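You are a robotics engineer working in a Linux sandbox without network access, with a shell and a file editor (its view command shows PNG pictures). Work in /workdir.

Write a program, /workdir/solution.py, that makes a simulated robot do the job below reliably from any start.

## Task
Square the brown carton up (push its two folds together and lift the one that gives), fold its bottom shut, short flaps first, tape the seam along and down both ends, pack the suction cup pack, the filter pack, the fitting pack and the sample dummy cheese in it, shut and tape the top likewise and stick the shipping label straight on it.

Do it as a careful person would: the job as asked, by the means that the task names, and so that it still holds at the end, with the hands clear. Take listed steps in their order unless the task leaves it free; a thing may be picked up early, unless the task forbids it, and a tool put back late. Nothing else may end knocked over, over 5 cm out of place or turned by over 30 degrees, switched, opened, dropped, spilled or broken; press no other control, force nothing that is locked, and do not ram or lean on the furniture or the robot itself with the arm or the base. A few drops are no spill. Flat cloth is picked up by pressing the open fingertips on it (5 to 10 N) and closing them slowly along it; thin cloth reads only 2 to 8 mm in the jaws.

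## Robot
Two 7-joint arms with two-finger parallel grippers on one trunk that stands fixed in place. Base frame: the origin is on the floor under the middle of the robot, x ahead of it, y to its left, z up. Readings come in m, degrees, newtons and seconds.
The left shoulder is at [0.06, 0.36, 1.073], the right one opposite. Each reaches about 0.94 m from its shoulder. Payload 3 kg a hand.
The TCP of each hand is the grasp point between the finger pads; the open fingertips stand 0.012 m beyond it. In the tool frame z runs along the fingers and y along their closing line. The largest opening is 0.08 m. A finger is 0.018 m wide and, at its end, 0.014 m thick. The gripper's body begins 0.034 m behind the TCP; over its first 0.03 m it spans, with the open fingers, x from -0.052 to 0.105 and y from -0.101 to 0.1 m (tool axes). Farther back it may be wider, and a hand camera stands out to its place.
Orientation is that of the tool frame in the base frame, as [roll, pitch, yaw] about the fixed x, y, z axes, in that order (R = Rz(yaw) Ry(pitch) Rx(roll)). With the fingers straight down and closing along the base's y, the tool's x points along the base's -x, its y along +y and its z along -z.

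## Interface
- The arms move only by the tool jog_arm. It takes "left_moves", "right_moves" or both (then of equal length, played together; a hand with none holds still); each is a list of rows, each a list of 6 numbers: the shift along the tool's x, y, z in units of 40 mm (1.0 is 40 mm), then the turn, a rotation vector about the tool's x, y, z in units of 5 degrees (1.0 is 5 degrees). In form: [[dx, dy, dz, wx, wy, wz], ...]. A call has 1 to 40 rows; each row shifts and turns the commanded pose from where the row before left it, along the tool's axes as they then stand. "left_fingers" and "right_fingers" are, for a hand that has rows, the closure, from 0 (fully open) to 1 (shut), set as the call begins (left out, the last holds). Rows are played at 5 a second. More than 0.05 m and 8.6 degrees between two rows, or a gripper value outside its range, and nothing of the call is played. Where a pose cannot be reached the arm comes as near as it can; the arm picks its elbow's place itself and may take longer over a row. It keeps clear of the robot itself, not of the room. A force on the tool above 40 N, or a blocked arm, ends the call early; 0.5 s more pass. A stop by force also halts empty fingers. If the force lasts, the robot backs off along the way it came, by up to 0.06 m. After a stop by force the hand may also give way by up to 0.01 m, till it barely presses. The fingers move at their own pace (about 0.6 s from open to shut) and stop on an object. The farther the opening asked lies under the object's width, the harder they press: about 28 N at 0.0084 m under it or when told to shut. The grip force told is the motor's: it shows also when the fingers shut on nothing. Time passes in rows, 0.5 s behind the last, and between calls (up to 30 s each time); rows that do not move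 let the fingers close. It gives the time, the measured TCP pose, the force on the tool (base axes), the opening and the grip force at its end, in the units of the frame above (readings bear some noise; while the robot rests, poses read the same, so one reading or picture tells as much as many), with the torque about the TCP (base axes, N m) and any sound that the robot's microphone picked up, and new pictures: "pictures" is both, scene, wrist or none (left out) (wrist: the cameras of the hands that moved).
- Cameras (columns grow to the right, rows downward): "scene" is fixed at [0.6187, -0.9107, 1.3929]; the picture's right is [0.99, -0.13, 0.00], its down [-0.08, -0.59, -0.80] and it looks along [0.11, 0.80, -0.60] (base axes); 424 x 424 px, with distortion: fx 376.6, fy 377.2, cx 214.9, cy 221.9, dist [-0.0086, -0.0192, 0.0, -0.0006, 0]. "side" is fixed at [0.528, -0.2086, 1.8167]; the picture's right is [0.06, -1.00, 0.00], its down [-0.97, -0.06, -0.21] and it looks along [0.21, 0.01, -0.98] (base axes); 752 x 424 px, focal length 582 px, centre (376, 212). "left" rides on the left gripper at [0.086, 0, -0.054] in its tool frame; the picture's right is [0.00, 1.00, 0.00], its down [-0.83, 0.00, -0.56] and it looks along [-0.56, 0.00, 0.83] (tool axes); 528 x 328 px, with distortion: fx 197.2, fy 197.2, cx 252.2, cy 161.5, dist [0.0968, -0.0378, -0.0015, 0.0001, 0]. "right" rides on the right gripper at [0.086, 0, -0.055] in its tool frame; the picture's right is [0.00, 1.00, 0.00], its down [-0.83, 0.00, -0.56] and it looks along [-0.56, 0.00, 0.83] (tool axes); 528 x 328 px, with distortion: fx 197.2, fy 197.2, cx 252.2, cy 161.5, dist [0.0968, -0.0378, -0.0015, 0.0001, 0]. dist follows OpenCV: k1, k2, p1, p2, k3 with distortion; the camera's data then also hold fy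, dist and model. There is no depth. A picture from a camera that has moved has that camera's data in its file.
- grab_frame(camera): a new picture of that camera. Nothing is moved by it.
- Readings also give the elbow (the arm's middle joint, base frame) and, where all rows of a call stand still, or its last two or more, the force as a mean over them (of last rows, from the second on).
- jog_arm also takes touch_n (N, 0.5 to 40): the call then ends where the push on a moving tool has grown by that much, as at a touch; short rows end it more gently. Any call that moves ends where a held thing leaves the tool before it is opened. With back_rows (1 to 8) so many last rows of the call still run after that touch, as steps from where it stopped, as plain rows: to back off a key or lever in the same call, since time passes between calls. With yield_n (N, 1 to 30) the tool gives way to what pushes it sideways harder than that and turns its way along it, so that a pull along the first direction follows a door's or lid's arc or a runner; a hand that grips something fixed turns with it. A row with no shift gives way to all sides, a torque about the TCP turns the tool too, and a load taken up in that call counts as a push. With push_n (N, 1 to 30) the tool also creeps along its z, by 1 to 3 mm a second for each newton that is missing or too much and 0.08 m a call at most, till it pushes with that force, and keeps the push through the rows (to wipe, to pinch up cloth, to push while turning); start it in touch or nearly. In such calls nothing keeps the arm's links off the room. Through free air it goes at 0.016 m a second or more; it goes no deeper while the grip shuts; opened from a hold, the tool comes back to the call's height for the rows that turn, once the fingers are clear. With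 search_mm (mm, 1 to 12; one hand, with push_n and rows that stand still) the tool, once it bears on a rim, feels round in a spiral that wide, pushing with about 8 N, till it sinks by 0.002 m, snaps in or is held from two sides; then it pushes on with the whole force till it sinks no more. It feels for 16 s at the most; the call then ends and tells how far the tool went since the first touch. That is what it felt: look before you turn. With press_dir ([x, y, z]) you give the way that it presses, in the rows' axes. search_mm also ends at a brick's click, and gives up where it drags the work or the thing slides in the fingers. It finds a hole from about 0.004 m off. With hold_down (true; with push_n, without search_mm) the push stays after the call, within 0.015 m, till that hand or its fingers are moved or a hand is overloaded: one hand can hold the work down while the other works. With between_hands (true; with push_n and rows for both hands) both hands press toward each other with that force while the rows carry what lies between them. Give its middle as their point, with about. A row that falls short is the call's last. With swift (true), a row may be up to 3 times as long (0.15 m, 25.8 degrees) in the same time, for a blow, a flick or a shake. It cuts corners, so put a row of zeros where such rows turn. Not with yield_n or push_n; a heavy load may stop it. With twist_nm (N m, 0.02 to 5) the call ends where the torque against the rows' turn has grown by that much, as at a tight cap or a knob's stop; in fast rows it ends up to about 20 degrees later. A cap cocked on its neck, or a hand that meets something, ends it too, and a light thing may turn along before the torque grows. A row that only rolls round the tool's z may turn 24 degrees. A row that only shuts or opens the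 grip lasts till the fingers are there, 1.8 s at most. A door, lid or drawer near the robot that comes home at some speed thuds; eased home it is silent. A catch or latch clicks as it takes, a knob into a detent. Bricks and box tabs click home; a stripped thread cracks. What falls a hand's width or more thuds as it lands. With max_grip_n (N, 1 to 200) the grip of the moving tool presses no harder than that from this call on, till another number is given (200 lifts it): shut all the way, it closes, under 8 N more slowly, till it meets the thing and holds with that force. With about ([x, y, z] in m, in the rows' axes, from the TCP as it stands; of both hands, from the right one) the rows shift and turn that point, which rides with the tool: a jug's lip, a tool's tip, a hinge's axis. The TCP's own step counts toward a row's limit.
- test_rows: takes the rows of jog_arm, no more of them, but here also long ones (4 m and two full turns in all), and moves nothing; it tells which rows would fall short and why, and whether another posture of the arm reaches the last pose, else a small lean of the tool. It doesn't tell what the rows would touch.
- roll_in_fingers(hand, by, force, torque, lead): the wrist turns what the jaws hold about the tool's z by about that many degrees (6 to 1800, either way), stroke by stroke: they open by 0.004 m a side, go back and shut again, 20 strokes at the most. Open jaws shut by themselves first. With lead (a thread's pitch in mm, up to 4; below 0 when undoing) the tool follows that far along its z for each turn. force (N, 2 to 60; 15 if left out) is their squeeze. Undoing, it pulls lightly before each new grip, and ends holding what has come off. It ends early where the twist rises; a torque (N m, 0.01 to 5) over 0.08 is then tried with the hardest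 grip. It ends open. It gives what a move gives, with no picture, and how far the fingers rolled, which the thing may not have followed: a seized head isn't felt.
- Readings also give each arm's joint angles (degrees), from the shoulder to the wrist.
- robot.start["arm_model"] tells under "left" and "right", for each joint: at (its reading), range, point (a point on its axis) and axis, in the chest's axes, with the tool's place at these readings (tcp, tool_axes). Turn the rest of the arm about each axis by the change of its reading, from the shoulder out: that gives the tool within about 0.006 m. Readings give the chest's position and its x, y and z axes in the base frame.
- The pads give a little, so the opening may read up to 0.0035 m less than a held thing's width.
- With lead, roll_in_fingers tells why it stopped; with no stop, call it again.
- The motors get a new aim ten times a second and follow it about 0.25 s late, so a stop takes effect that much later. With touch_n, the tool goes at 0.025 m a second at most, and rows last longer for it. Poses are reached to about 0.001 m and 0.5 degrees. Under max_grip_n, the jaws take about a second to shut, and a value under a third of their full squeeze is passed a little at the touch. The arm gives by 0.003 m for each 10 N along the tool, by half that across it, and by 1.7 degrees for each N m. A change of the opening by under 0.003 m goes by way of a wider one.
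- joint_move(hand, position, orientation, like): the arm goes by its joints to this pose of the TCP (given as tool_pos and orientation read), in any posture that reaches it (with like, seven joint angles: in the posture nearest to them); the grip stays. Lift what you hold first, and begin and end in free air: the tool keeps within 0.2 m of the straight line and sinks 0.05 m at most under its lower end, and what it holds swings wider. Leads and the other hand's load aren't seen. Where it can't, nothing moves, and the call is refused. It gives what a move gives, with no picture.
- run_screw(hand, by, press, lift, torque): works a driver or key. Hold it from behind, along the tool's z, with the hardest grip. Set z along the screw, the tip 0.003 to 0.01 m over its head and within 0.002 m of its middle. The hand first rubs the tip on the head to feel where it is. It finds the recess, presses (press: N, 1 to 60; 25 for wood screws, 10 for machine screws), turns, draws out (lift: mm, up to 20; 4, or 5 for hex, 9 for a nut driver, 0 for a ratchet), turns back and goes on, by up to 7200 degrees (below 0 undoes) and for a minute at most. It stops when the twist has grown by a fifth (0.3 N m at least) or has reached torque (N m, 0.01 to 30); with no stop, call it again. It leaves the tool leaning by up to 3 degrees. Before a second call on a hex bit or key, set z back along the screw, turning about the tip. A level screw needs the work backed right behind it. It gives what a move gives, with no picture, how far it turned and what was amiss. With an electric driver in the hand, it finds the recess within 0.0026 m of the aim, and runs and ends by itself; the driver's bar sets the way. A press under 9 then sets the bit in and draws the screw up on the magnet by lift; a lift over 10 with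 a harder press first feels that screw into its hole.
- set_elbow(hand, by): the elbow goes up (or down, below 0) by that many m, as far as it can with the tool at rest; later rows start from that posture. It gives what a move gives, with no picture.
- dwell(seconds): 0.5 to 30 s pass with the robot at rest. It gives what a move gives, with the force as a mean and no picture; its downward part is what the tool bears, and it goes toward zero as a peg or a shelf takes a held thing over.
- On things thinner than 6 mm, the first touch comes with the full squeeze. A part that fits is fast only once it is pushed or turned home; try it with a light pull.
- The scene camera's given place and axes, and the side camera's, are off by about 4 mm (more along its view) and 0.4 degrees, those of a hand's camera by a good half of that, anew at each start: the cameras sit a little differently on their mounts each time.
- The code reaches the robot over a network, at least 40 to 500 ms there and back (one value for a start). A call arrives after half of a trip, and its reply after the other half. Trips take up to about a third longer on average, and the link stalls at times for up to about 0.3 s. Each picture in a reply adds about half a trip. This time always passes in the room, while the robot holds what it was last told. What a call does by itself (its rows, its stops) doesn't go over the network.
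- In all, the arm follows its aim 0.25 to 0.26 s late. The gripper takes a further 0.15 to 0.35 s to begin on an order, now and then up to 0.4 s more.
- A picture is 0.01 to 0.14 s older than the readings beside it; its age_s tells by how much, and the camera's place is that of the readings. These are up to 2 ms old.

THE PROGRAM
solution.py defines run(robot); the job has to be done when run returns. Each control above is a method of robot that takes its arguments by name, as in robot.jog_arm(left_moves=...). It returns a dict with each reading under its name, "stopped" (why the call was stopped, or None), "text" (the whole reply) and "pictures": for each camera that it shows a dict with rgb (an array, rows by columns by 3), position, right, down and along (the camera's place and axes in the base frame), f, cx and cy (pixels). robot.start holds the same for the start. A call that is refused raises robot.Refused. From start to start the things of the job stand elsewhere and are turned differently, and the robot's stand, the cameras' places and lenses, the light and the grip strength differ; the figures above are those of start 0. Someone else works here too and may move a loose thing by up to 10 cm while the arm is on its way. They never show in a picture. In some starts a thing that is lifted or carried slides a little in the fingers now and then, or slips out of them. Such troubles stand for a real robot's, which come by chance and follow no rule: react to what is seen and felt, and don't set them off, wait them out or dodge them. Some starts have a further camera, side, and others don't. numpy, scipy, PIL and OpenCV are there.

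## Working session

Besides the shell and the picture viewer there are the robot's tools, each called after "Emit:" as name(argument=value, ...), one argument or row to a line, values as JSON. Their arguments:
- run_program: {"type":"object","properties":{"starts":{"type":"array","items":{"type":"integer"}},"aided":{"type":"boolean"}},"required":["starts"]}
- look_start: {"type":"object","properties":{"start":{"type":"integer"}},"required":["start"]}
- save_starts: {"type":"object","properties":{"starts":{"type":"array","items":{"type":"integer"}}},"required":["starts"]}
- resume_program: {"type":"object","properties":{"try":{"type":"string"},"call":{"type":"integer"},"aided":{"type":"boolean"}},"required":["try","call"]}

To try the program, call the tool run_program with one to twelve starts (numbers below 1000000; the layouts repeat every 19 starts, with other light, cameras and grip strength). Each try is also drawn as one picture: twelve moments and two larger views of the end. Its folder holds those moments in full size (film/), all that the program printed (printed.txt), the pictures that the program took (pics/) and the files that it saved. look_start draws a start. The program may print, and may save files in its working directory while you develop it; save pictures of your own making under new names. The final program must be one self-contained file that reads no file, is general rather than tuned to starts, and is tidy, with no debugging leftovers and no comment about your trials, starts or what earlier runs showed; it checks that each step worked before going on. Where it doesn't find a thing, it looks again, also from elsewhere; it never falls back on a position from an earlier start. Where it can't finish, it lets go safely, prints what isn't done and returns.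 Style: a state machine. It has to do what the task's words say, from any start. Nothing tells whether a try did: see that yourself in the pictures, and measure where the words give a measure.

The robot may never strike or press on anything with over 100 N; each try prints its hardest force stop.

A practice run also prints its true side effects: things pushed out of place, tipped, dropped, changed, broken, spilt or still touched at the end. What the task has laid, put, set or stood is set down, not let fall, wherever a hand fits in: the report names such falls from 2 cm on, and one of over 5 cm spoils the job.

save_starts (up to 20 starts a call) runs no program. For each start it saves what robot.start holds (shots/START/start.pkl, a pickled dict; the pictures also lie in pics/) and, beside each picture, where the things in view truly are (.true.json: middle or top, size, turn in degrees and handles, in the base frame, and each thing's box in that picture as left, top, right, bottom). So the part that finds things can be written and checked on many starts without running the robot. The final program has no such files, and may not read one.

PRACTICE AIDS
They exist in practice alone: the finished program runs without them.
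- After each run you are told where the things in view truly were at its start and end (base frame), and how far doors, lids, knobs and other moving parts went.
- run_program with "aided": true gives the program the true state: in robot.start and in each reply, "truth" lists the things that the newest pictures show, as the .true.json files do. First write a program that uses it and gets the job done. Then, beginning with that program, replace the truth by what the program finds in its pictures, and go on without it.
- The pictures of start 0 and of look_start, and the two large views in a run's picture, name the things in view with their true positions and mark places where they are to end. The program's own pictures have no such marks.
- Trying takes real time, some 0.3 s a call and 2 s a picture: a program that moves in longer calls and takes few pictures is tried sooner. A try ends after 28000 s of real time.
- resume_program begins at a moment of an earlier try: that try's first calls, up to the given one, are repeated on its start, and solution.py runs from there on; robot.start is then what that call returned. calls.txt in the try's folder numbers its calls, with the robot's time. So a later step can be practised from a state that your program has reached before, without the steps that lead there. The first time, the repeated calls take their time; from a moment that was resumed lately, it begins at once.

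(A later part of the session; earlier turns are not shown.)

View /workdir/runs/082_start215/film.png

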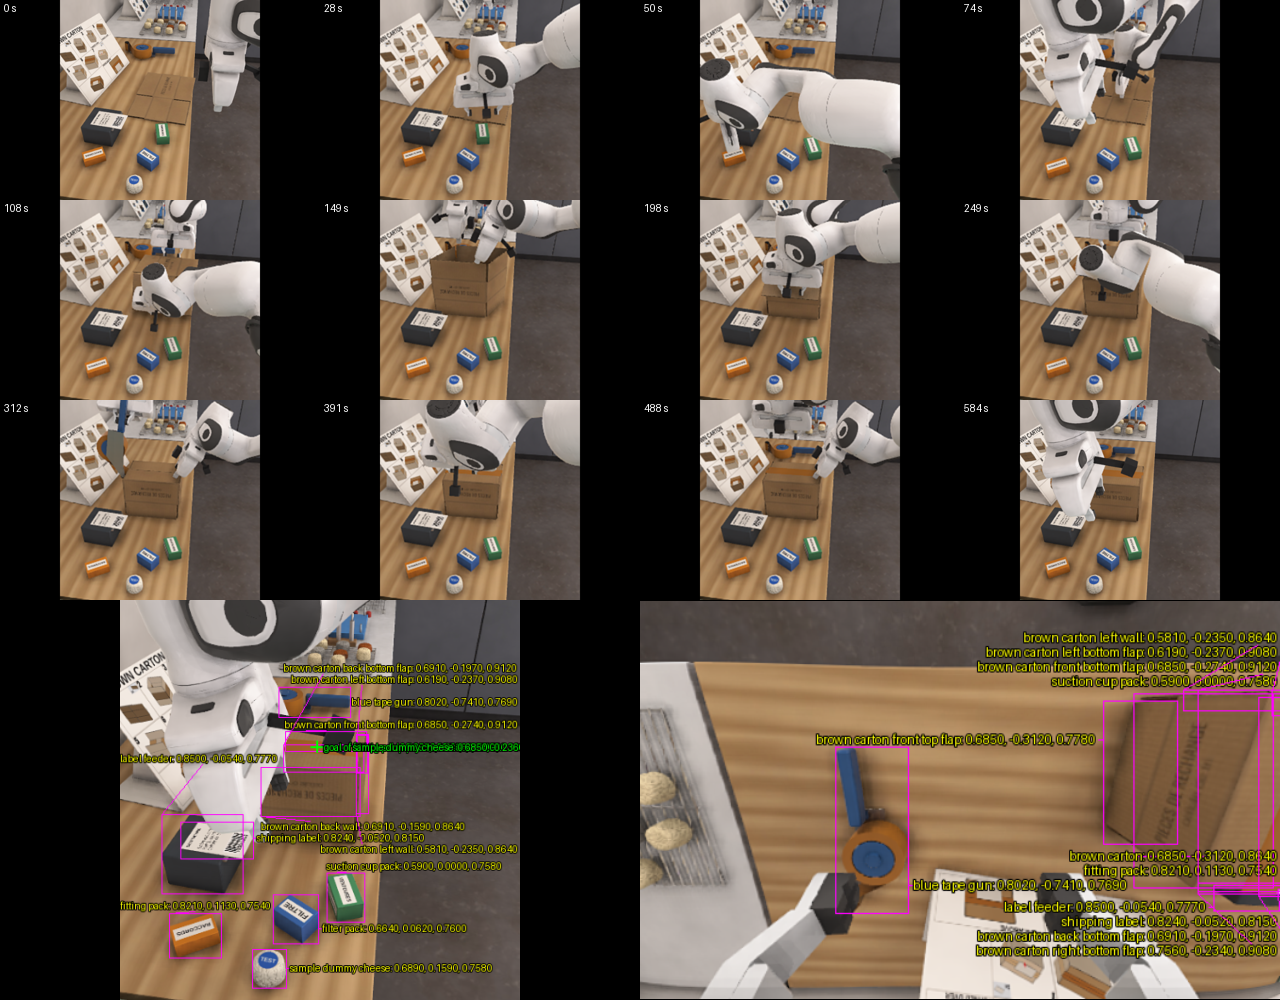

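View /workdir/runs/082_start216/film.png

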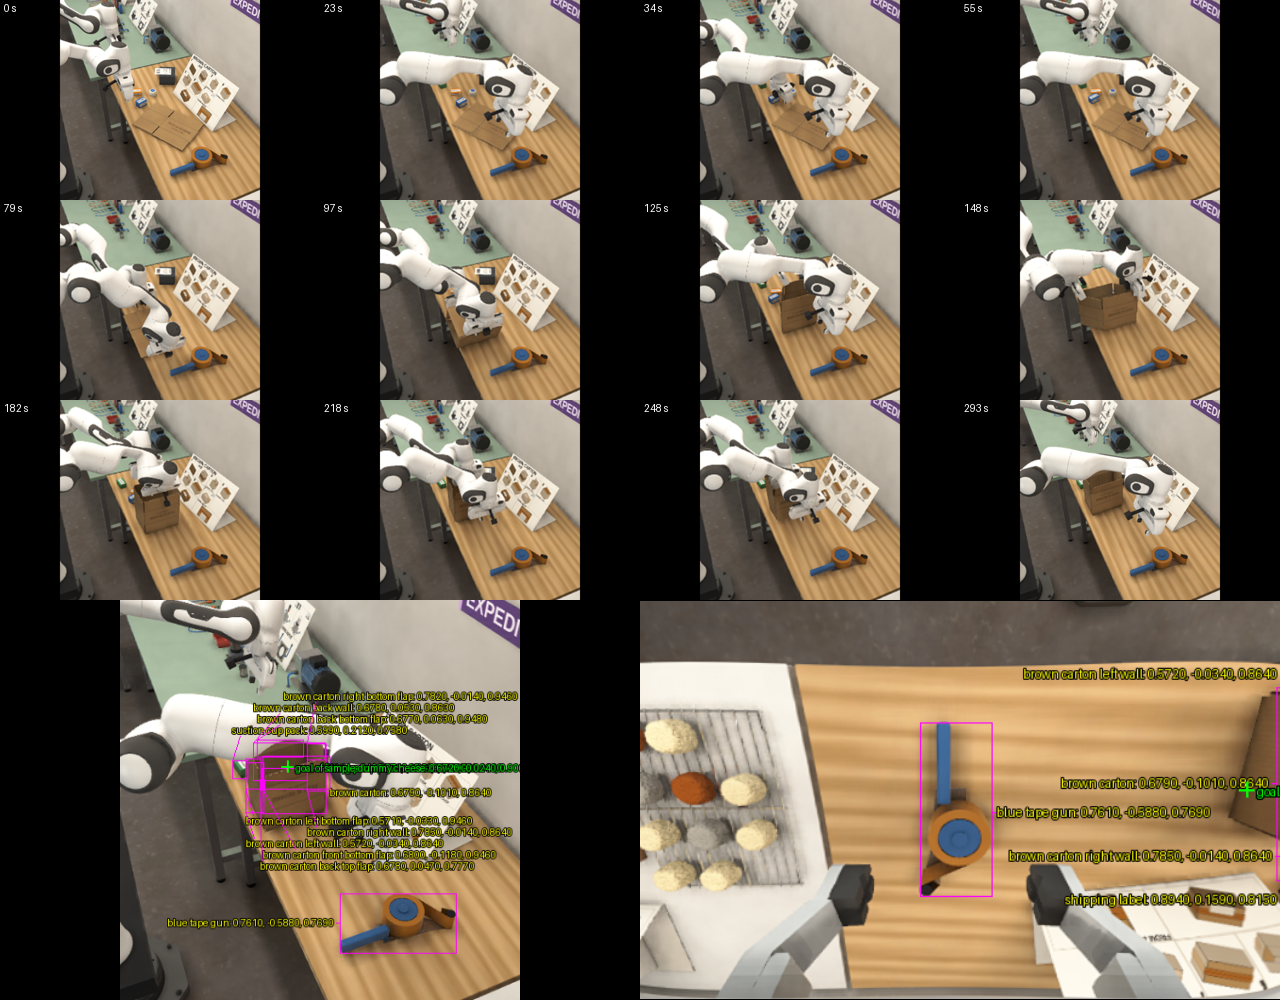

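```bash
cd /workdir && sed -n 1,420p src/p6_job.py
```

```text
# ---------------------------------------------------------------- poses at the carton and with the tape gun
# A standing carton is a Place at the height of its long flaps' hinges, heading along its seam.

def resting(hand, beside=-0.2):
    """Where an idle hand waits while the other one works at y = beside."""
    out = max(0.18 if hand == "left" else 0.6, SIDE[hand] * beside + 0.38)
    return pointing(np.array([0.66, SIDE[hand] * out, 1.07]), X, 105)


def on_flap(hinge, inward, fold, r, way, dip, face=1):
    """Fingertips on a flap's outer (1) or inner (-1) face, r from its hinge, when it is folded in by fold."""
    normal = face * (Z * sin(fold) - inward * cos(fold))
    pose = pointing(hinge + r * (inward * sin(fold) + Z * cos(fold)), way, dip)
    return pose.shifted(normal * (0.002 + 0.009 * abs(normal @ pose.R[:, 0])))


def on_long_flap(box, hand, a, fold, r, dip, face=1):
    inward = -SIDE[hand] * box.across
    return on_flap(box.at(a, SIDE[hand] * 0.076), inward, fold, r, inward, dip, face)


def long_flap_way(box, hand):
    """The poses in which a hand folds its long flap in. It slides toward the hinge, which holds the carton down."""
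    stages = [(-66, 0.058, 48), (-40, 0.066, 44), (-20, 0.0605, 40), (0, 0.055, 38), (20, 0.051, 38),
              (40, 0.049, 38), (60, 0.048, 38), (75, 0.048, 38), (90, 0.048, 38)]
    return [on_long_flap(box, hand, 0.02 if hand == "left" else 0.04, *stage) for stage in stages]


def on_short_flap(box, hand, fold, r):
    """The left hand works on the near short flap and the right one on the far one."""
    inward, dip = SIDE[hand] * box.along, 45 if hand == "left" else 90
    return on_flap(box.at(-SIDE[hand] * 0.103, 0, -0.004), inward, fold, r, box.along, dip)


def on_wall(box, hand, half, dip, roll=0.0):
    """Open fingertips on the middle of a long wall, the carton being rolled about the line between the hands."""
    middle, inward = box.at(0, 0, -0.047), -SIDE[hand] * box.across
    pose = pointing(middle - inward * (half + 0.009 * abs(sin(dip))), inward, dip)
    return pose.turned(rot(box.across, roll), middle)


def label_place(box):
    """Where the label belongs: on the right half of the top, lengthwise."""
    return Place(box.at(0, -0.03), box.yaw)


def on_label(label, hand, a, h):
    """Fingertips over a label on the shut carton; the left hand leans to get that far."""
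    pose = pointing(label.at(a, 0, h), -label.along, 75)
    return pose if hand == "right" else pose.turned(rot(label.along, -25), pose.tip).up(0.005)


def on_handle(middle, to_head, side, tilt):
    """The hand on the gun's handle, coming from that side of the gun and tilted toward its head."""
    return Pose(middle + 0.026 * to_head, frame(to_head * sin(tilt) - side * cos(tilt), -to_head))


def on_lying_gun(gun, tilt=22):
    return on_handle(gun.at(0, 0, 0.029), gun.along, Z, tilt)


def on_gun(roller, way, lean, tilt, length):
    """The hand that holds the gun's roller at this place, the gun leaning ahead in the way it is drawn."""
    to_head, to_roll = -Z * cos(lean) - way * sin(lean), Z * sin(lean) - way * cos(lean)
    return on_handle(roller - length * to_head + 0.033 * to_roll, to_head, np.cross(to_head, to_roll), tilt)


# ---------------------------------------------------------------- the job

class Job:
    """The state machine. Each state does one step, checks it and returns the next state."""

    TABLE_GUESS = 0.74
    WIDTH, FLOOR = 0.153, 0.008
    GUN_WEIGHT = 4.0
    ROLLER_PUSH = 6.0
    END_LEAN = 51
    TAPE_LEG = {False: 0.048, True: 0.043}
    RIM = {False: 0.172, True: 0.098}
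    DAB_CLOSURE = {"left": 0.95, "right": 0.6}
    # After a setback in a state: the state to go on with, how often, and the hands that let go for it, last first.
    RETRIES = {
        "survey": ("survey", 1, HANDS),
        "clear_room": ("clear_room", 6, HANDS),
        "lay_straight": ("lay_straight", 3, HANDS),
        "square_up": ("lay_straight", 3, HANDS),
        "true_up": ("true_up", 3, HANDS),
        "spread_flaps": ("see_again", 3, HANDS),
        "fold_short_flaps": ("see_again", 3, HANDS),
        "fold_left_flap": ("see_again", 3, HANDS[::-1]),
        "fold_right_flap": ("fold_right_flap", 3, ["right"]),
        "hold_flaps": ("see_again", 3, HANDS),
        "see_seam": ("see_again", 3, HANDS),
        "take_gun": ("take_gun", 5, ["right"]),
        "aim_gun": ("return_gun", 3, []),
        "tape_far_half": ("shift_hold", 2, []),
        "shift_hold": ("tape_near_half", 2, []),
        "tape_near_half": ("cut_tape", 2, []),
        "cut_tape": ("cut_tape", 4, []),
        "taping": ("return_gun", 3, ["left"]),
        "return_gun": ("return_gun", 4, []),
        "fetch_gun": ("fetch_gun", 3, HANDS),
        "check_tape": ("see_again", 2, HANDS),
        "turn_over": ("see_again", 2, HANDS),
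        "pack": ("check_packed", 8, HANDS),
        "check_packed": ("check_packed", 2, HANDS),
        "take_label": ("take_label", 3, HANDS),
        "lay_label": ("take_label", 2, HANDS),
        "pin_label": ("press_label", 1, HANDS),
        "press_label": ("press_label", 1, HANDS),
    }
    TAPING = ("tape_far_half", "shift_hold", "tape_near_half", "cut_tape")

    def __init__(self, robot):
        self.robot, self.arms = robot, Arms(robot)
        self.table, self.mount, self.wood = self.TABLE_GUESS, {}, {}
        self.cruise = 1.08
        self.site = self.spot = self.sheet_spot = self.lying = None
        self.box, self.skew, self.flaps, self.upright = None, 0.0, "up", False
        self.gun_home, self.gun_tilt, self.gun_length, self.roller_height = None, 0.0, 0.0, 0.0
        self.load, self.labeller, self.dragged, self.packed = None, None, None, []
        self.tries, self.setbacks = Counter(), Counter()
        self.undone = dict.fromkeys(["square the carton up", "shut and tape its bottom",
                                     *("pack the " + item.name for item in ITEMS),
                                     "shut and tape its top", "stick the label on"])

    def run(self):
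        state = self.survey
        while state:
            self.tries[state.__name__] += 1
            try:
                state = state()
            except Exception as setback:
                print(f"{state.__name__}: {setback}")
                state = self.recover(state.__name__)
        print("Not done: " + "; ".join(self.undone) if self.undone else "The job is done.")

    def done(self, step):
        self.undone.pop(step, None)

    # ------------------------------------------------------------ after a setback

    def recover(self, name):
        """Frees the hands and gives the state to go on with, or None to give up."""
        if name in self.TAPING and not (self.holds("right") and self.setbacks[name] < self.RETRIES[name][1]):
            name = "taping"
        self.setbacks[name] += 1
        following, limit, hands = self.RETRIES.get(name, (None, 0, HANDS))
        go_on = self.setbacks[name] <= limit
        if not go_on and name in ("take_gun", "return_gun", "fetch_gun") and self.flaps == "taped":
            following, hands, go_on = "check_tape", HANDS, True
        for hand in reversed(hands if go_on else HANDS):
            for step in (self.put_back, self.open_and_rise, self.stand_by):
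                try:
                    self.arms.true_up(hand)
                    step(hand)
                except (Setback, self.robot.Refused) as setback:
                    print(f"while letting go: {setback}")
        if "left" in hands and self.flaps == "shut":
            self.flaps = "ajar"
        return getattr(self, following) if go_on else None

    def holds(self, hand):
        return bool(self.load) and self.load.hand == hand and self.arms.width(hand) > 0.6 * self.load.width

    def put_back(self, hand):
        """Sets down what the hand still holds: where it came from or, if it is the carton, straight below."""
        arms, pose = self.arms, self.arms.aim[hand]
        if self.holds(hand) and self.load.pose is None:
            arms.go(hand, pose.up(-0.05), touch_n=2.5, step=0.004)
        elif self.holds(hand):
            if norm((pose.p - self.load.pose.p)[:2]) > 0.02:
                arms.go(hand, arms.within_reach(hand, pose.up(0.1)))
                self.travel(**{hand: self.load.pose.up(0.04)})
            self.set_down(self.load)
        if self.load and self.load.hand == hand:
            self.load = None

    def open_and_rise(self, hand):
        arms, pose = self.arms, self.arms.aim[hand]
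        arms.grip(hand, max(1 - (arms.width(hand) + 0.02) / OPENING, 0), max_grip_n=200)
        if pose.p[2] < self.cruise:
            arms.go(hand, arms.within_reach(hand, pose.shifted(0.015 * Z - 0.04 * pose.R[:, 2])), step=0.015)

    def see_again(self):
        """Looks for the carton anew and takes the work on its flaps up where it broke off."""
        self.see_box()
        states = {"half shut": self.fold_left_flap, "ajar": self.fold_right_flap, "taped": self.turn_over}
        return states.get(self.flaps, self.spread_flaps)

    # ------------------------------------------------------------ moving about and looking

    def travel(self, lf=None, rf=None, **goals):
        """Takes hands up, across above everything on the table and down to these poses."""
        arms, ways = self.arms, {}
        for hand, goal in goals.items():
            over = [pose.at_height(max(pose.p[2], self.cruise)) for pose in (arms.aim[hand], goal)]
            ways[hand] = [arms.within_reach(hand, pose) for pose in over] + [goal]
        arms.move(**ways, lf=lf, rf=rf, step=0.046, turn=8.1)
        arms.true_up(*goals)

    def stand_by(self, *hands, beside=-0.2):
        """Takes idle hands aside, well clear of work at y = beside, and out of a wound posture."""
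        arms, goals = self.arms, {}
        for hand in hands:
            here, rest = arms.aim[hand].p, resting(hand, beside)
            if here[2] < rest.p[2] - 0.01 or SIDE[hand] * (rest.p[1] - here[1]) > 0.02:
                goals[hand] = rest
        stuck = False
        try:
            if goals:
                self.travel(**goals)
        except Setback:
            stuck = True
            if any(arms.pose(hand).p[2] < self.cruise - 0.02 for hand in goals):
                raise
        for hand in hands:
            if arms.wound(hand) or stuck and hand in goals:
                arms.swing_to(hand, resting(hand, beside))

    def reach_in(self, force=6, **goals):
        """The last bit of an approach, which nothing may stop."""
        stopped = self.arms.move(**goals, touch_n=force, step=0.005)
        if stopped and max(norm(self.arms.pose(hand).p - goal.p) for hand, goal in goals.items()) > 0.004:
            raise Setback("a hand met something on its way in")

    def look(self, hand):
        """A picture from a hand's camera. The first one, with the fingers open, also calibrates it."""
        picture, tool = self.robot.grab_frame(camera=hand)["pictures"][hand], self.arms.pose(hand)
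        if hand not in self.mount:
            self.mount[hand] = Shot(picture, tool).find_mount(Shot(self.robot.start["pictures"][hand], tool))
            self.wood[hand] = Shot(picture, tool).wood(self.table)
        return Shot(picture, tool, self.mount[hand]).balance(self.wood[hand])

    def look_from(self, hand, x, y, z=1.07, way=X):
        pose = self.arms.within_reach(hand, pointing(np.array([x, y, z]), way, 105))
        self.travel(**{hand: pose, hand[0] + "f": 0})
        return self.look(hand)

    def search(self, name, find, views, shots=()):
        """What find sees in these pictures, or else from one of these views (hand, x, y)."""
        found = find(shots) if shots else None
        for hand, x, y in views:
            if found is None:
                self.stand_by(OTHER[hand], beside=y)
                found = find([self.look_from(hand, x, y)])
        if found is None:
            raise Setback(f"the {name} is not to be seen")
        return found

    def on_table(self, x, y):
        return np.array([x, y, self.table])

    def see_item(self, item, shots=()):
        return self.search(item.name, lambda s: item.find(s, self.on_table(0.72, 0.05), (0.22, 0.33)),
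                           [("left", 0.66, 0.16), ("left", 0.74, 0.05), ("right", 0.7, -0.1), ("left", 0.6, 0.28),
                            ("right", 0.66, -0.35)], shots)

    def see_sheet(self, shots=()):
        return self.search("flat carton", lambda s: FLAT_CARTON.find(s, self.on_table(0.72, -0.3), (0.16, 0.2)),
                           [("right", 0.66, -0.28), ("right", 0.72, -0.36), ("right", 0.6, -0.2)], shots)

    def see_gun(self):
        """The tape gun, if it lies ready to be taken; else None. The left hand may be holding flaps."""
        views = [(*self.site.gun.at(0.05)[:2], self.table + 0.24), (0.66, -0.6), (0.72, -0.52), (0.68, -0.72)]
        for view in views:
            gun = find_gun([self.look_from("right", *view)], self.on_table(0.78, -0.58), (0.22, 0.28))
            if gun:
                return gun if self.lies_ready(gun) else None
        return None

    def lies_ready(self, gun, spare=0.0):
        room = min(self.box.p[1] - max(gun.p[1] + 0.215, gun.at(0.128)[1] + 0.19), gun.p[0] - 0.56,
                   self.arms.slack("right", on_lying_gun(gun).up(0.11)))
        return room > spare and abs(wrap(gun.yaw)) < 50 - 400 * spare

    def see_fallen_gun(self):
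        """Looks behind and beside the carton for the gun, and gives its pose."""
        y, shots = self.box.p[1], []
        for view in ((0.78, y + 0.02), (0.8, y - 0.1, 1.07, Y), (0.78, y - 0.12), (0.62, y - 0.2), (0.68, -0.58)):
            shots.append(self.look_from("right", *view))
            for solid in [Solid(self.box, (0.112, 0.082), self.box.p[2] + 0.006), *self.site.loose()]:
                shots[-1].hide(solid.corners(self.table))
        pose = GunModel().find(shots, self.on_table(0.76, -0.42), (0.26, 0.42))
        if pose is None:
            raise Setback("the tape gun is not to be seen")
        return pose

    def see_label(self, shots=()):
        return self.search("label", lambda s: LABEL.find(s, self.on_table(0.88, 0.05), (0.13, 0.25)),
                           [("left", 0.74, 0.1), ("right", 0.74, -0.1), ("left", 0.74, 0.22)], shots)

    def locate_box(self, shot):
        """Takes the standing carton's place from this picture: nearby, unless it shows more plainly farther off."""
        near, far = (find_box(shot, self.box, self.skew, self.flaps, reach)
                     for reach in (0.03 if self.flaps == "up" else 0.018, 0.11))
        box, skew = far if far[0].score > near[0].score + 0.025 else near
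        seen = box.score > 0.35
        if seen:
            self.box, self.skew = box, skew
        return seen

    def see_box(self, way=X):
        """Looks down at the standing carton and gives the picture."""
        self.stand_by("left", beside=self.box.p[1])
        for aside, above in ((0.0, 0.17), (-0.05, 0.22)):
            shot = self.look_from("right", *self.box.at(0, aside, above), way)
            if self.locate_box(shot):
                return shot
        raise Setback("the carton is not to be seen")

    # ------------------------------------------------------------ making room

    def survey(self):
        arms = self.arms
        arms.move(**{hand: arms.aim[hand].at_height(self.cruise) for hand in HANDS}, lf=0, rf=0)
        for hand in reversed(HANDS):
            arms.swing_to(hand, resting(hand))
        right, left = self.look("right"), self.look("left")
        middle = self.look_from("right", 0.66, -0.25)
        self.feel_table(self.see_sheet([middle]))
        items = {item: self.see_item(item, [left, middle]) for item in ITEMS}
        gun = self.search("tape gun", lambda shots: find_gun(shots, self.on_table(0.78, -0.6), (0.2, 0.24)),
                          [("right", 0.72, -0.52), ("right", 0.68, -0.72)], [right])
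        self.site = Site(arms, self.table, [left, middle, right], items, self.see_sheet([middle]), gun,
                         self.see_label([left, middle]))
        self.spot, self.sheet_spot = self.site.work_spot(), self.site.squaring_spot()
        self.cruise = self.table + 0.2
        return self.clear_room

    def feel_table(self, sheet):
        """Finds the table's height by touching the flat carton."""
        pose = pointing(sheet.at(0, 0, 0.013), sheet.across, 90)
        self.travel(right=self.arms.within_reach("right", pose.up(0.03)))
        if not self.arms.go("right", self.arms.aim["right"].up(-0.06), touch_n=3, step=0.005):
            raise Setback("the table is not to be felt")
        self.table = self.arms.pose("right").tip[2] - 0.013
        self.arms.go("right", self.arms.aim["right"].up(0.1))

    def clear_room(self):
        """Moves one item that is in the way of the carton, or that the carton would shut in."""
        site = self.site
        sweep = [block(place, (-0.19, 0.19), (-0.134, 0.134), 2) for place in site.slide_route(self.sheet_spot)[1:]]
        zone = site.work_zone(self.spot, self.sheet_spot) + sweep
        in_way = [item for item, place in site.items.items()
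                  if min(solid.gap(footprint(place, *item.spans)).min() for solid in zone) < -0.004]
        shut_in = [item for item in ITEMS
                   if item not in in_way and self.tries[item.name] < 2 and site.shut_in(item, self.spot)]
        plans = (lambda item: site.carry(item, self.spot, zone + site.sheet(), site.sheet(), False),
                 lambda item: site.slide(item, site.sheet(), site.sheet(), item in in_way))
        for plan in plans if self.tries["clear_room"] < 16 else ():
            for item in in_way + shut_in:
                move = plan(item)
                if move:
                    self.shift_item(item, *move, site.sheet())
                    return self.clear_room
        if in_way:
            raise Setback(f"the {in_way[0].name} can't be moved out of the way")
        return self.lay_straight

    def hover(self, item, grip):
        """Looks at an item from just above a grip. Gives the grip put right, or None if the item has moved."""
        hand, old, size = grip.hand, self.site.items[item], item.size
        self.stand_by(OTHER[hand], beside=grip.pose.p[1])
        self.travel(**{hand: grip.pose.up(0.09), hand[0] + "f": 0})
        new = self.site.items[item] = item.find([self.look(hand)], old.p, (0.13, 0.13)) or self.see_item(item)
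        if norm(new.p - old.p) > 0.012 or abs(wrap(new.yaw - old.yaw, 180)) > 10 or item.size != size:
            return None
        return grip.moved(old, new)

    def pick(self, grip):
        arms, hand = self.arms, grip.hand
        try:
            self.travel_down(hand, grip.pose, grip.closure)
            self.reach_in(**{hand: grip.pose})
        except Setback:
            self.site.blocked.append(grip)
            raise
        self.load = grip
        arms.grip(hand, 1)
        self.check_grip()
        arms.go(hand, grip.pose.up(LIFT), step=0.015)
        self.check_grip()

    def travel_down(self, hand, pose, closure):
        self.arms.go(hand, [self.arms.within_reach(hand, pose.up(0.09)), pose.up(0.032)], closure, step=0.015)

    def check_grip(self):
        hand, _, width = self.load
        if not -0.006 < self.arms.width(hand) - width < 0.004:
            raise Setback(f"the {hand} hand's jaws read {self.arms.width(hand):.3f} m instead of {width:.3f} m")

    def set_down(self, grip):
        """Lowers the load till the table bears it, and lets go."""
        self.arms.go(grip.hand, grip.pose.up(-0.008), touch_n=3, step=0.004)
        self.arms.grip(grip.hand, grip.closure)
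        self.load = None

    def shift_item(self, item, grip, goal, solids):
        """Carries or slides an item to a new place and looks where it has come to lie."""
        arms, hand = self.arms, grip.hand
        end = grip.moved(self.site.items[item], goal)
        self.stand_by(OTHER[hand], beside=end.pose.p[1])
        grip = self.hover(item, grip)
        if grip is None:
            return
        if grip.width:
            low = self.site.low_way(item, grip, goal, solids)
            self.pick(grip)
            if low:
                arms.go(hand, [end.pose.up(LIFT), end.pose.up(0.016)], step=0.025)
            else:
                self.travel(**{hand: end.pose.up(0.016)})
            self.load = end
            self.check_grip()
            self.set_down(end)
        else:
            self.travel_down(hand, grip.pose.up(-0.02), grip.closure)
```

```bash
cd /workdir && sed -n 420,800p src/p6_job.py
```

```text
            self.travel_down(hand, grip.pose.up(-0.02), grip.closure)
            if not arms.go(hand, grip.pose.up(-0.025), touch_n=2, step=0.004):
                raise Setback(f"the {item.name} is not to be felt")
            arms.press(hand, 5)
            arms.press(hand, 5, to=arms.aim[hand].shifted(goal.p - self.site.items[item].p), step=0.006)
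        self.tries[item.name] += 1
        self.site.items[item] = goal
        arms.go(hand, arms.within_reach(hand, arms.aim[hand].up(0.09)), step=0.02)
        arms.grip(hand, 0)
        self.site.items[item] = item.find([self.look(hand)], goal.p, (0.13, 0.13)) or self.see_item(item)

    # ------------------------------------------------------------ squaring the carton up

    def lay_straight(self):
        """Slides the flat carton under the fingertips to where both hands get at its folds."""
        arms, site, goal = self.arms, self.site, self.sheet_spot
        self.stand_by("left")
        sheet = site.carton = self.see_sheet([self.look_from("right", *site.carton.p[:2], self.table + 0.23)])
        askew = min(2.5 + 0.5 * self.tries["lay_straight"], 6)
        if norm(sheet.p - goal.p) < 0.014 and abs(sheet.yaw - goal.yaw) < askew:
            return self.square_up
        if self.tries["lay_straight"] > 12:
            raise Setback("the flat carton doesn't come to lie straight")
        # The fingers slip on the card, so they turn ahead of it by as much as it lagged the last time.
        followed = np.clip((sheet.yaw - self.dragged[0]) / self.dragged[1], 0.35, 0.9) if self.dragged else 0.9
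        turn = (goal.yaw - sheet.yaw) / followed
        self.dragged = (sheet.yaw, turn) if abs(turn) > 4 else None
        pose = pointing(sheet.at(0, 0, 0.013), sheet.across, 90)
        self.travel(right=pose.up(0.012))
        if not arms.go("right", pose.up(-0.008), touch_n=3, step=0.004):
            raise Setback("the flat carton is not to be felt")
        arms.press("right", 10)
        pose = arms.aim["right"]
        way = [pose.turned(rot(Z, (place.yaw - sheet.yaw) / followed), sheet.p).shifted(place.p - sheet.p)
               for place in site.slide_route(goal)]
        arms.press("right", 10, to=way, step=0.01, turn=2.5)
        arms.go("right", arms.aim["right"].up(0.05))
        site.carton = goal
        return self.lay_straight

    def square_up(self):
        """Pushes the two folds together and lifts the right one, till the carton lies open on its front wall."""
        arms, sheet = self.arms, self.site.carton
        u = sheet.along

        def axes(lean):
            return pointing(sheet.p, u, 90 - lean).R

        left, right = Pose(sheet.at(-0.196, 0, 0.015), axes(0)), Pose(sheet.at(0.202, 0, 0.017), axes(-20))
        self.travel(left=left.up(0.025), right=right.up(0.025), lf=0.4, rf=0.4)
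        self.reach_in(left=left, right=right)
        arms.press("right", 9, rows=14, toward=-u)
        left, right = arms.pose("left"), arms.pose("right")
        if abs((right.p - left.p) @ u - 0.3805) > 0.008:
            raise Setback("the fingers are not at the carton's folds")
        fold = at_height(left.p + 0.0095 * u, self.table + 0.005)
        offsets = left.R.T @ (left.p - fold), right.R.T @ (right.p - fold - 0.36 * u)

        def both(shear, lift, left_lean, right_lean, shift):
            """The carton opened by shear, standing on its lowest fold with its front wall raised by lift."""
            low = fold + (0.21 + shift) * u
            ends = (low + 0.21 * (Z * sin(lift) - u * cos(lift)),
                    low + 0.15 * (u * cos(shear - lift) + Z * sin(shear - lift)))
            squeeze = 0.0015 * unit(ends[1] - ends[0])
            return [Pose(end + side * squeeze + axes(lean) @ offset, axes(lean))
                    for end, side, lean, offset in zip(ends, (1, -1), (left_lean, -right_lean), offsets)]

        opening = [(10, 0, 0, 20), (20, 0, 0, 16), (30, 0, 0, 12), (40, 2, 3, 10), (50, 10, 10, 10), (60, 18, 16, 12),
                   (75, 28, 22, 15), (90, 35, 28, 18), (105, 38, 34, 18), (118, 40, 40, 18)]
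        easing = [(105, 38, 36, 15), (95, 30, 32, 12), (86, 21, 29, 12), (78, 13, 27, 12), (72, 7, 25, 12)]
        steps = [both(*row, 0.001 * max(row[0] - 40, 0)) for row in opening] + [both(*row, 0.078) for row in easing]
        for part in (steps[:5], steps[5:]):
            arms.move(*zip(*part), step=0.008, turn=3)
            if part[0] is steps[0] and (arms.force("right") - arms.force("left")) @ u < 3:
                raise Setback("the carton has slipped from between the hands")
        left, right = steps[-1]
        arms.move(left=left.shifted(-0.012 * u), right=right.shifted(0.025 * u), step=0.004)
        self.cruise = self.table + 0.25
        self.lying = Place(at_height(fold + 0.183 * u, self.table), sheet.yaw)
        return self.stand_up

    def stand_up(self):
        """Takes the opened carton by its upper bottom flap and stands it on its top flaps."""
        arms, lying = self.arms, self.lying
        u, v = lying.along, lying.across
        grip = Pose(lying.at(0.002, -0.107, 0.138), rot(Z, -22) @ frame(v, -u))
        self.travel(right=resting("right"), left=grip.shifted(-0.05 * v), lf=0.3)
        self.reach_in(left=grip)
        self.load = Grip("left", None, 0.003)
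        arms.grip("left", 1)
        self.check_card("left")
        end = self.spot.at(-0.034, 0.068)
        way = [grip.up(0.015)]
        for f in np.linspace(0.1, 1, 10):
            tip, turn = 90 * min(f / 0.7, 1), max(f - 0.3, 0) / 0.7
            middle = grip.p + f * (end - grip.p)
            height = self.table + 0.231 * sin(tip) + 0.137 * cos(tip) + 0.015
            way.append(Pose(at_height(middle, height), rot(Z, -turn * lying.yaw) @ rot(-u, tip) @ grip.R))
        arms.go("left", way, step=0.015, turn=4)
        self.check_card("left")
        arms.go("left", way[-1].up(-0.022), touch_n=2.5, step=0.003)
        arms.grip("left", 0.5)
        self.load = None
        arms.go("left", arms.aim["left"].shifted(-0.05 * arms.aim["left"].R[:, 2]))
        self.cruise = self.table + 0.31
        self.box, self.skew = Place(self.spot.at(0.015, 0, self.RIM[False]), 0.0), -27.0
        return self.true_up

    def check_card(self, hand):
        if not 0.0015 < self.arms.width(hand) < 0.0065:
            raise Setback(f"the {hand} hand doesn't hold a flap")

    def true_up(self):
        """Pinches both long flaps and shears the standing carton till it stays square, at its spot."""
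        arms, spot = self.arms, self.spot
        self.see_box()
        box, shear = self.box, self.skew
        if abs(shear) < 3.5 and norm((box.p - spot.p)[:2]) < 0.012 and abs(box.yaw) < 4:
            self.done("square the carton up")
            return self.spread_flaps
        if self.tries["true_up"] > 7:
            raise Setback("the carton doesn't stay square")

        def pinches(place, skew, lift=0.0):
            half = self.WIDTH / 2 * heading(place.yaw + 90 + skew)
            left = pointing(place.at(-0.076, 0, 0.05 + lift) + half, place.along, 66)
            return left, pointing(place.at(0.08, 0, 0.05 + lift) - half, -place.along, 92)

        def sheared(skew, lift=0.005):
            return pinches(Place(at_height(spot.p, box.p[2]) - self.WIDTH / 2 * max(sin(skew), 0) * X, 0.0), skew, lift)

        left, right = pinches(box, shear)
        self.travel(left=arms.within_reach("left", left.up(0.045)), right=right.up(0.045), lf=0.55, rf=0.55)
        self.reach_in(left=left, right=right, force=3)
        arms.move(left=[left] * 4, right=[right] * 4, lf=1, rf=1)
        for hand in HANDS:
            self.check_card(hand)
        beyond = 44 if shear < -9 else np.clip(-3 * shear, -12, 16) if abs(shear) > 3 else 0
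        arms.move(*zip(pinches(box, shear, 0.005), *map(sheared, np.linspace(shear, beyond, 9))), step=0.01, turn=3)
        arms.wait(12)
        arms.move(*zip(*map(sheared, np.linspace(beyond, 1, 7)), sheared(1, -0.001)), step=0.01, turn=3)
        arms.move(*([pose] * 4 for pose in sheared(1, -0.001)), lf=0.65, rf=0.65)
        arms.move(*(arms.within_reach(hand, pose) for hand, pose in zip(HANDS, sheared(1, 0.05))), step=0.015)
        self.box, self.skew = Place(at_height(spot.p, box.p[2]), 0.0), 0.0
        return self.true_up

    # ------------------------------------------------------------ shutting the flaps

    def spread_flaps(self):
        """Bends both long flaps outward, out of the way of the hands."""
        arms, box = self.arms, self.box
        stages = ((20, 60), (-10, 62), (-40, 66), (-65, 72), (-90, 80), (-112, 85))
        left, right = ([on_long_flap(box, hand, -0.015, fold, 0.058, dip, -1) for fold, dip in stages]
                       for hand in HANDS)
        self.travel(left=arms.within_reach("left", left[0].up(0.035)), right=right[0].up(0.035), lf=0.4, rf=0.4)
        self.reach_in(left=left[0], right=right[0], force=8)
        arms.move(left, right, step=0.01)
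        if min(arms.force(hand)[2] for hand in HANDS) < 2:
            raise Setback("a long flap was missed")
        self.flaps = "spread"
        arms.move(left=arms.within_reach("left", left[-1].up(0.08)), right=right[-1].up(0.08), step=0.02)
        return self.pack if self.upright else self.fold_short_flaps

    def fold_short_flaps(self):
        """Folds both short flaps in, as far beyond level as there is room for, so that they stay down."""
        arms, box = self.arms, self.box
        stages = [(-15, 0.052), (10, 0.05), (35, 0.045), (60, 0.04), (85, 0.036)]
        stages += [(103, 0.035)] if self.upright else [(105, 0.033), (118, 0.032)]
        left, right = ([on_short_flap(box, hand, *stage) for stage in stages] for hand in HANDS)
        before = left[0].shifted(-0.02 * box.along)
        self.stand_by(*HANDS)
        self.travel(left=before, lf=0.3)
        # The right elbow needs time to make way for the left wrist, so the hand comes in slowly from the side.
        self.travel(right=right[0].shifted(0.04 * Z - 0.1 * box.across), rf=0.3)
        arms.go("right", right[0].up(0.035), step=0.01)
        self.reach_in(left=left[0], right=right[0], force=4)
        self.flaps = "folding"
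        arms.move(left[:5], right[:5], step=0.007, turn=4)
        arms.move(left[5:], right[5:], step=0.005, turn=4, touch_n=10)
        arms.wait(8 if self.upright else 2)
        if min(arms.force(hand)[2] for hand in HANDS) < 1.5:
            raise Setback("a short flap was missed")
        arms.move(left[-2:2:-1], right[-2:2:-1], step=0.012)
        arms.go("right", right[0].up(0.03), step=0.012)
        self.stand_by("right")
        arms.go("left", before, step=0.012)
        return self.fold_left_flap

    def fold_left_flap(self):
        """The right hand holds both short flaps down while the left hand folds its long flap over them."""
        arms, box = self.arms, self.box
        way = long_flap_way(box, "left")
        holder = pointing(box.at(0, -0.045, -0.009), box.across, 90)
        self.travel(left=way[0].shifted(0.035 * box.across), right=holder.up(0.065), lf=0.7, rf=0)
        stopped = arms.go("right", holder, touch_n=18, step=0.005)
        if arms.pose("right").tip[2] > box.p[2] if stopped else arms.force("right")[2] < 1.5:
            raise Setback("the short flaps are not under the fingers")
        self.flaps = "half shut"
        self.fold_down("left", way)
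        arms.go("right", holder.up(0.08))
        arms.press("left", 12, hold_down=True)
        return self.fold_right_flap

    def fold_right_flap(self):
        arms, box = self.arms, self.box
        way, left = long_flap_way(box, "right"), long_flap_way(box, "left")
        beside = way[0].shifted(-0.035 * box.across)
        arms.go("right", [beside.up(0.08), beside], 0)
        self.fold_down("right", way)
        left_holds, self.flaps = self.flaps == "half shut", "ajar"
        if left_holds:
            arms.go("left", [*left[-3:3:-1], left[4].up(0.06)], step=0.018)
        return self.hold_flaps

    def fold_down(self, hand, way):
        arms = self.arms
        arms.go(hand, way[:5], 0.7, step=0.012)
        arms.go(hand, way[5:], touch_n=16, step=0.005)
        missed = arms.force(hand)[2] < 2 and self.flaps != "ajar"
        if missed or norm(arms.pose(hand).p - way[-1].p) > 0.009:
            raise Setback(f"the {hand} flap doesn't fold down")

    def hold_flaps(self):
        """The left hand holds both long flaps down at the near end, which frees the right hand."""
        arms, box = self.arms, self.box
        straddle = pointing(box.at(-0.082, 0, 0.006), box.along, 60)
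        arc = ((0.022, 0.085), (0.022, 0.042), (0.014, 0.034), (0.0064, 0.024), (0.0016, 0.012), (0, 0.004))
        way = [straddle.shifted(aside * box.across + above * Z) for aside, above in arc]
        arms.go("left", way[0], 0.3, step=0.025)
        arms.go("left", way[1:], step=0.012)
        arms.press("left", 15, rows=12, hold_down=True)
        if abs(arms.pose("left").tip[2] - box.p[2] - 0.006) > 0.005:
            raise Setback("the long flaps don't go down level")
        self.flaps = "shut"
        arms.go("right", arms.aim["right"].shifted(0.05 * Z - 0.03 * box.across), 0)
        return self.see_seam

    def see_seam(self):
        """Looks where the shut carton stands, and that the left hand holds it astride the seam."""
        if self.arms.force("left")[2] < 10:
            raise Setback("the left hand has lost its hold on the flaps")
        if not self.locate_box(self.look_from("right", *self.box.at(0.04, 0, 0.14), self.box.across)):
            raise Setback("the shut carton is not to be seen")
        offset = self.arms.pose("left").tip - self.box.at(-0.082)
        if abs(offset @ self.box.across) > 0.018 or abs(offset @ self.box.along) > 0.022:
            raise Setback("the carton has moved under the left hand")
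        return self.take_gun

    # ------------------------------------------------------------ taping

    def take_gun(self):
        arms = self.arms
        for _ in range(4):
            old, gun = self.site.gun, self.see_gun()
            if gun is None:
                return self.fetch_gun
            self.site.gun = gun
            if norm(gun.p - old.p) < 0.02:
                break
        self.gun_home = self.gun_home or gun
        self.gun_tilt, self.gun_length = 41.0, 0.235
        grip = on_lying_gun(gun)
        self.travel_down("right", grip, 0.3)
        self.reach_in(right=grip)
        self.load = Grip("right", grip, 0.023)
        arms.grip("right", 1)
        self.check_grip()
        self.undone.setdefault("put the tape gun back")
        arms.go("right", grip.up(0.11), step=0.012)
        arms.true_up("right")
        self.load = self.load._replace(pose=on_lying_gun(self.gun_home, 28))
        self.check_grip()
        return self.return_gun if self.flaps == "taped" else self.aim_gun

    def roller(self, a, h, lean):
        """The right hand's pose with the gun's roller over the seam, a from its middle and h above the rim."""
        return on_gun(self.box.at(a, 0, h), -self.box.along, lean, self.gun_tilt, self.gun_length)

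    def roller_offset(self):
        """The roller's place in the tool's axes."""
        model = self.roller(0, 0, 0)
        return model.R.T @ (self.box.p - model.p)

    def roller_place(self):
        """Where the roller is by the hand's readings: how far along the seam and how far above the rim."""
        hand = self.arms.pose("right")
        offset = hand.p + hand.R @ self.roller_offset() - self.box.p
        return offset @ self.box.along, offset[2]

    def gun_beside(self, a):
        """Two poses of the upright gun to the right of the carton: just above the table and just above the rim."""
        heights = self.table + 0.06 - self.box.p[2], 0.04
        return [self.roller(a, height, 12).shifted(-0.15 * self.box.across) for height in heights]

    def swing_gun(self, start, goal):
        """Poses that turn the gun from start to goal while its head goes straight and so stays near the table."""
        offset, way = self.roller_offset(), []
        for f in np.linspace(0.125, 1, 8):
            R = self.arms.between("right", start, goal, f).R
            head = (1 - f) * (start.p + start.R @ offset) + f * (goal.p + goal.R @ offset)
            way.append(self.arms.within_reach("right", Pose(head - R @ offset, R)))
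        return way

    def roller_touch(self, a, h, lean, force):
        """Goes toward this place of the roller till it touches, and tells where that is."""
        if not self.arms.go("right", self.roller(a, h, lean), touch_n=force, step=0.003):
            raise Setback("the tape gun's roller has missed the carton")
        return self.roller_place()

    def aim_gun(self):
        """Brings the roller in line with the seam, as the left hand's camera sees it, and against the far end."""
        arms, box, roller = self.arms, self.box, self.roller
        low, high = self.gun_beside(0.07)
        # The handle swings out toward the left hand, so the turn begins well away from it.
        clear = arms.aim["right"].shifted(min(box.p[1] - 0.38 - arms.aim["right"].p[1], 0) * Y)
        way = [clear, *self.swing_gun(clear, low), high, roller(0.1, 0.04, 12), roller(0.135, 0.03, 12)]
        arms.go("right", way, step=0.03, turn=7)
        for _ in range(4):
            aside = find_roller(self.look("left"), box.at(0.135, 0, 0.03), box.across)
            if aside is None or abs(aside) < 0.0025:
                break
            self.gun_tilt += np.degrees(aside / 0.209)
            arms.go("right", [roller(0.135, 0.03, 12)] * 2, turn=3)
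        self.check_grip()
        if aside is None or abs(aside) > 0.005:
            raise Setback("the tape gun's roller is not to be seen over the seam")
        depth = self.TAPE_LEG[self.upright]
        arms.go("right", [roller(0.135, -0.01, 10), roller(0.133, -depth, 4), roller(0.133, -depth, 4)], step=0.015)
        arms.heard.clear()
        self.box = Place(box.at(self.roller_touch(0.102, -depth, 4, 2)[0] - 0.1205), box.yaw)
        self.roller_height = 0.012
        return self.tape_far_half

    def roll_on_end(self, end, height, first_push, turn=0):
        """Rolls up or down the far (1) or near (-1) end to this height, and gives the roller's place there."""
        arms, box, start = self.arms, self.box, self.arms.aim["right"]
        a, h = self.roller_place()
        roller, inward, shift = box.at(a, 0, h), -end * box.along, np.zeros(3)
        # Under load the gun turns in the jaws, so the hand presses in the way that leaves the roller where it is.
        way = np.cross(box.across, roller - start.p)
        for rolled in (0, 0, 0, 0, 0.25, 0.5, 0.75, 1):
            push = -arms.force("right") @ inward
            if rolled or push < first_push:
                step = np.clip(0.0015 * (self.ROLLER_PUSH - push), -0.008, 0.0035)
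                shift += step * (way / (way @ inward) if 1.5 < push < 9 else inward)
                pose = start.turned(rot(box.across, -turn * rolled), roller).shifted(shift).up(rolled * (height - h))
                arms.go("right", [pose] * 4, step=0.005, turn=2)
                self.check_gun()
        return box.at(a, 0, height)

    def roll(self, stations):
        """Rolls along the seam through these (place, lean), keeping the roller's push steady."""
        for a, lean in stations:
            self.arms.go("right", [self.roller(a, self.roller_height, lean)] * 4, step=0.008, turn=3)
            push = self.arms.force("right")[2] + self.GUN_WEIGHT
            self.roller_height += np.clip((push - 7.5) / 3500, -0.002, 0.002)
            self.check_gun()

    def check_gun(self):
        if not self.holds("right"):
            raise Setback("the tape gun has slipped out")

    def tape_runs(self):
        """Whether tape has been heard to unroll since it was last heard to snap."""
        return [sound for sound in self.arms.heard if sound in ("rip", "snap")][-1:] == ["rip"]

    def tape_far_half(self):
        """Draws the tape up the far end, round the edge and along the seam as far as the left hand allows."""
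        arms = self.arms
        self.roll_on_end(1, -0.007, 5.3)
        arms.go("right", [self.roller(0.133, -0.007, 12)] * 2, step=0.008, turn=3)
        arms.true_up("right")
        way = [(0.122, 0.004), (0.118, 0.015), (0.108, 0.02), (0.099, 0.02)]
        arms.go("right", [self.roller(a, h, 12) for a, h in way], step=0.005)
        self.gun_length += (self.roller_touch(0.099, 0.002, 12, 3)[1] - 0.0135) / cos(12)
        self.roll([(0.106, 12), (0.085, 12), (0.06, 12), (0.038, 12)])
        return self.shift_hold

    def shift_hold(self):
        """The left hand makes way for the gun and holds its flap from the side."""
        arms, box = self.arms, self.box
```

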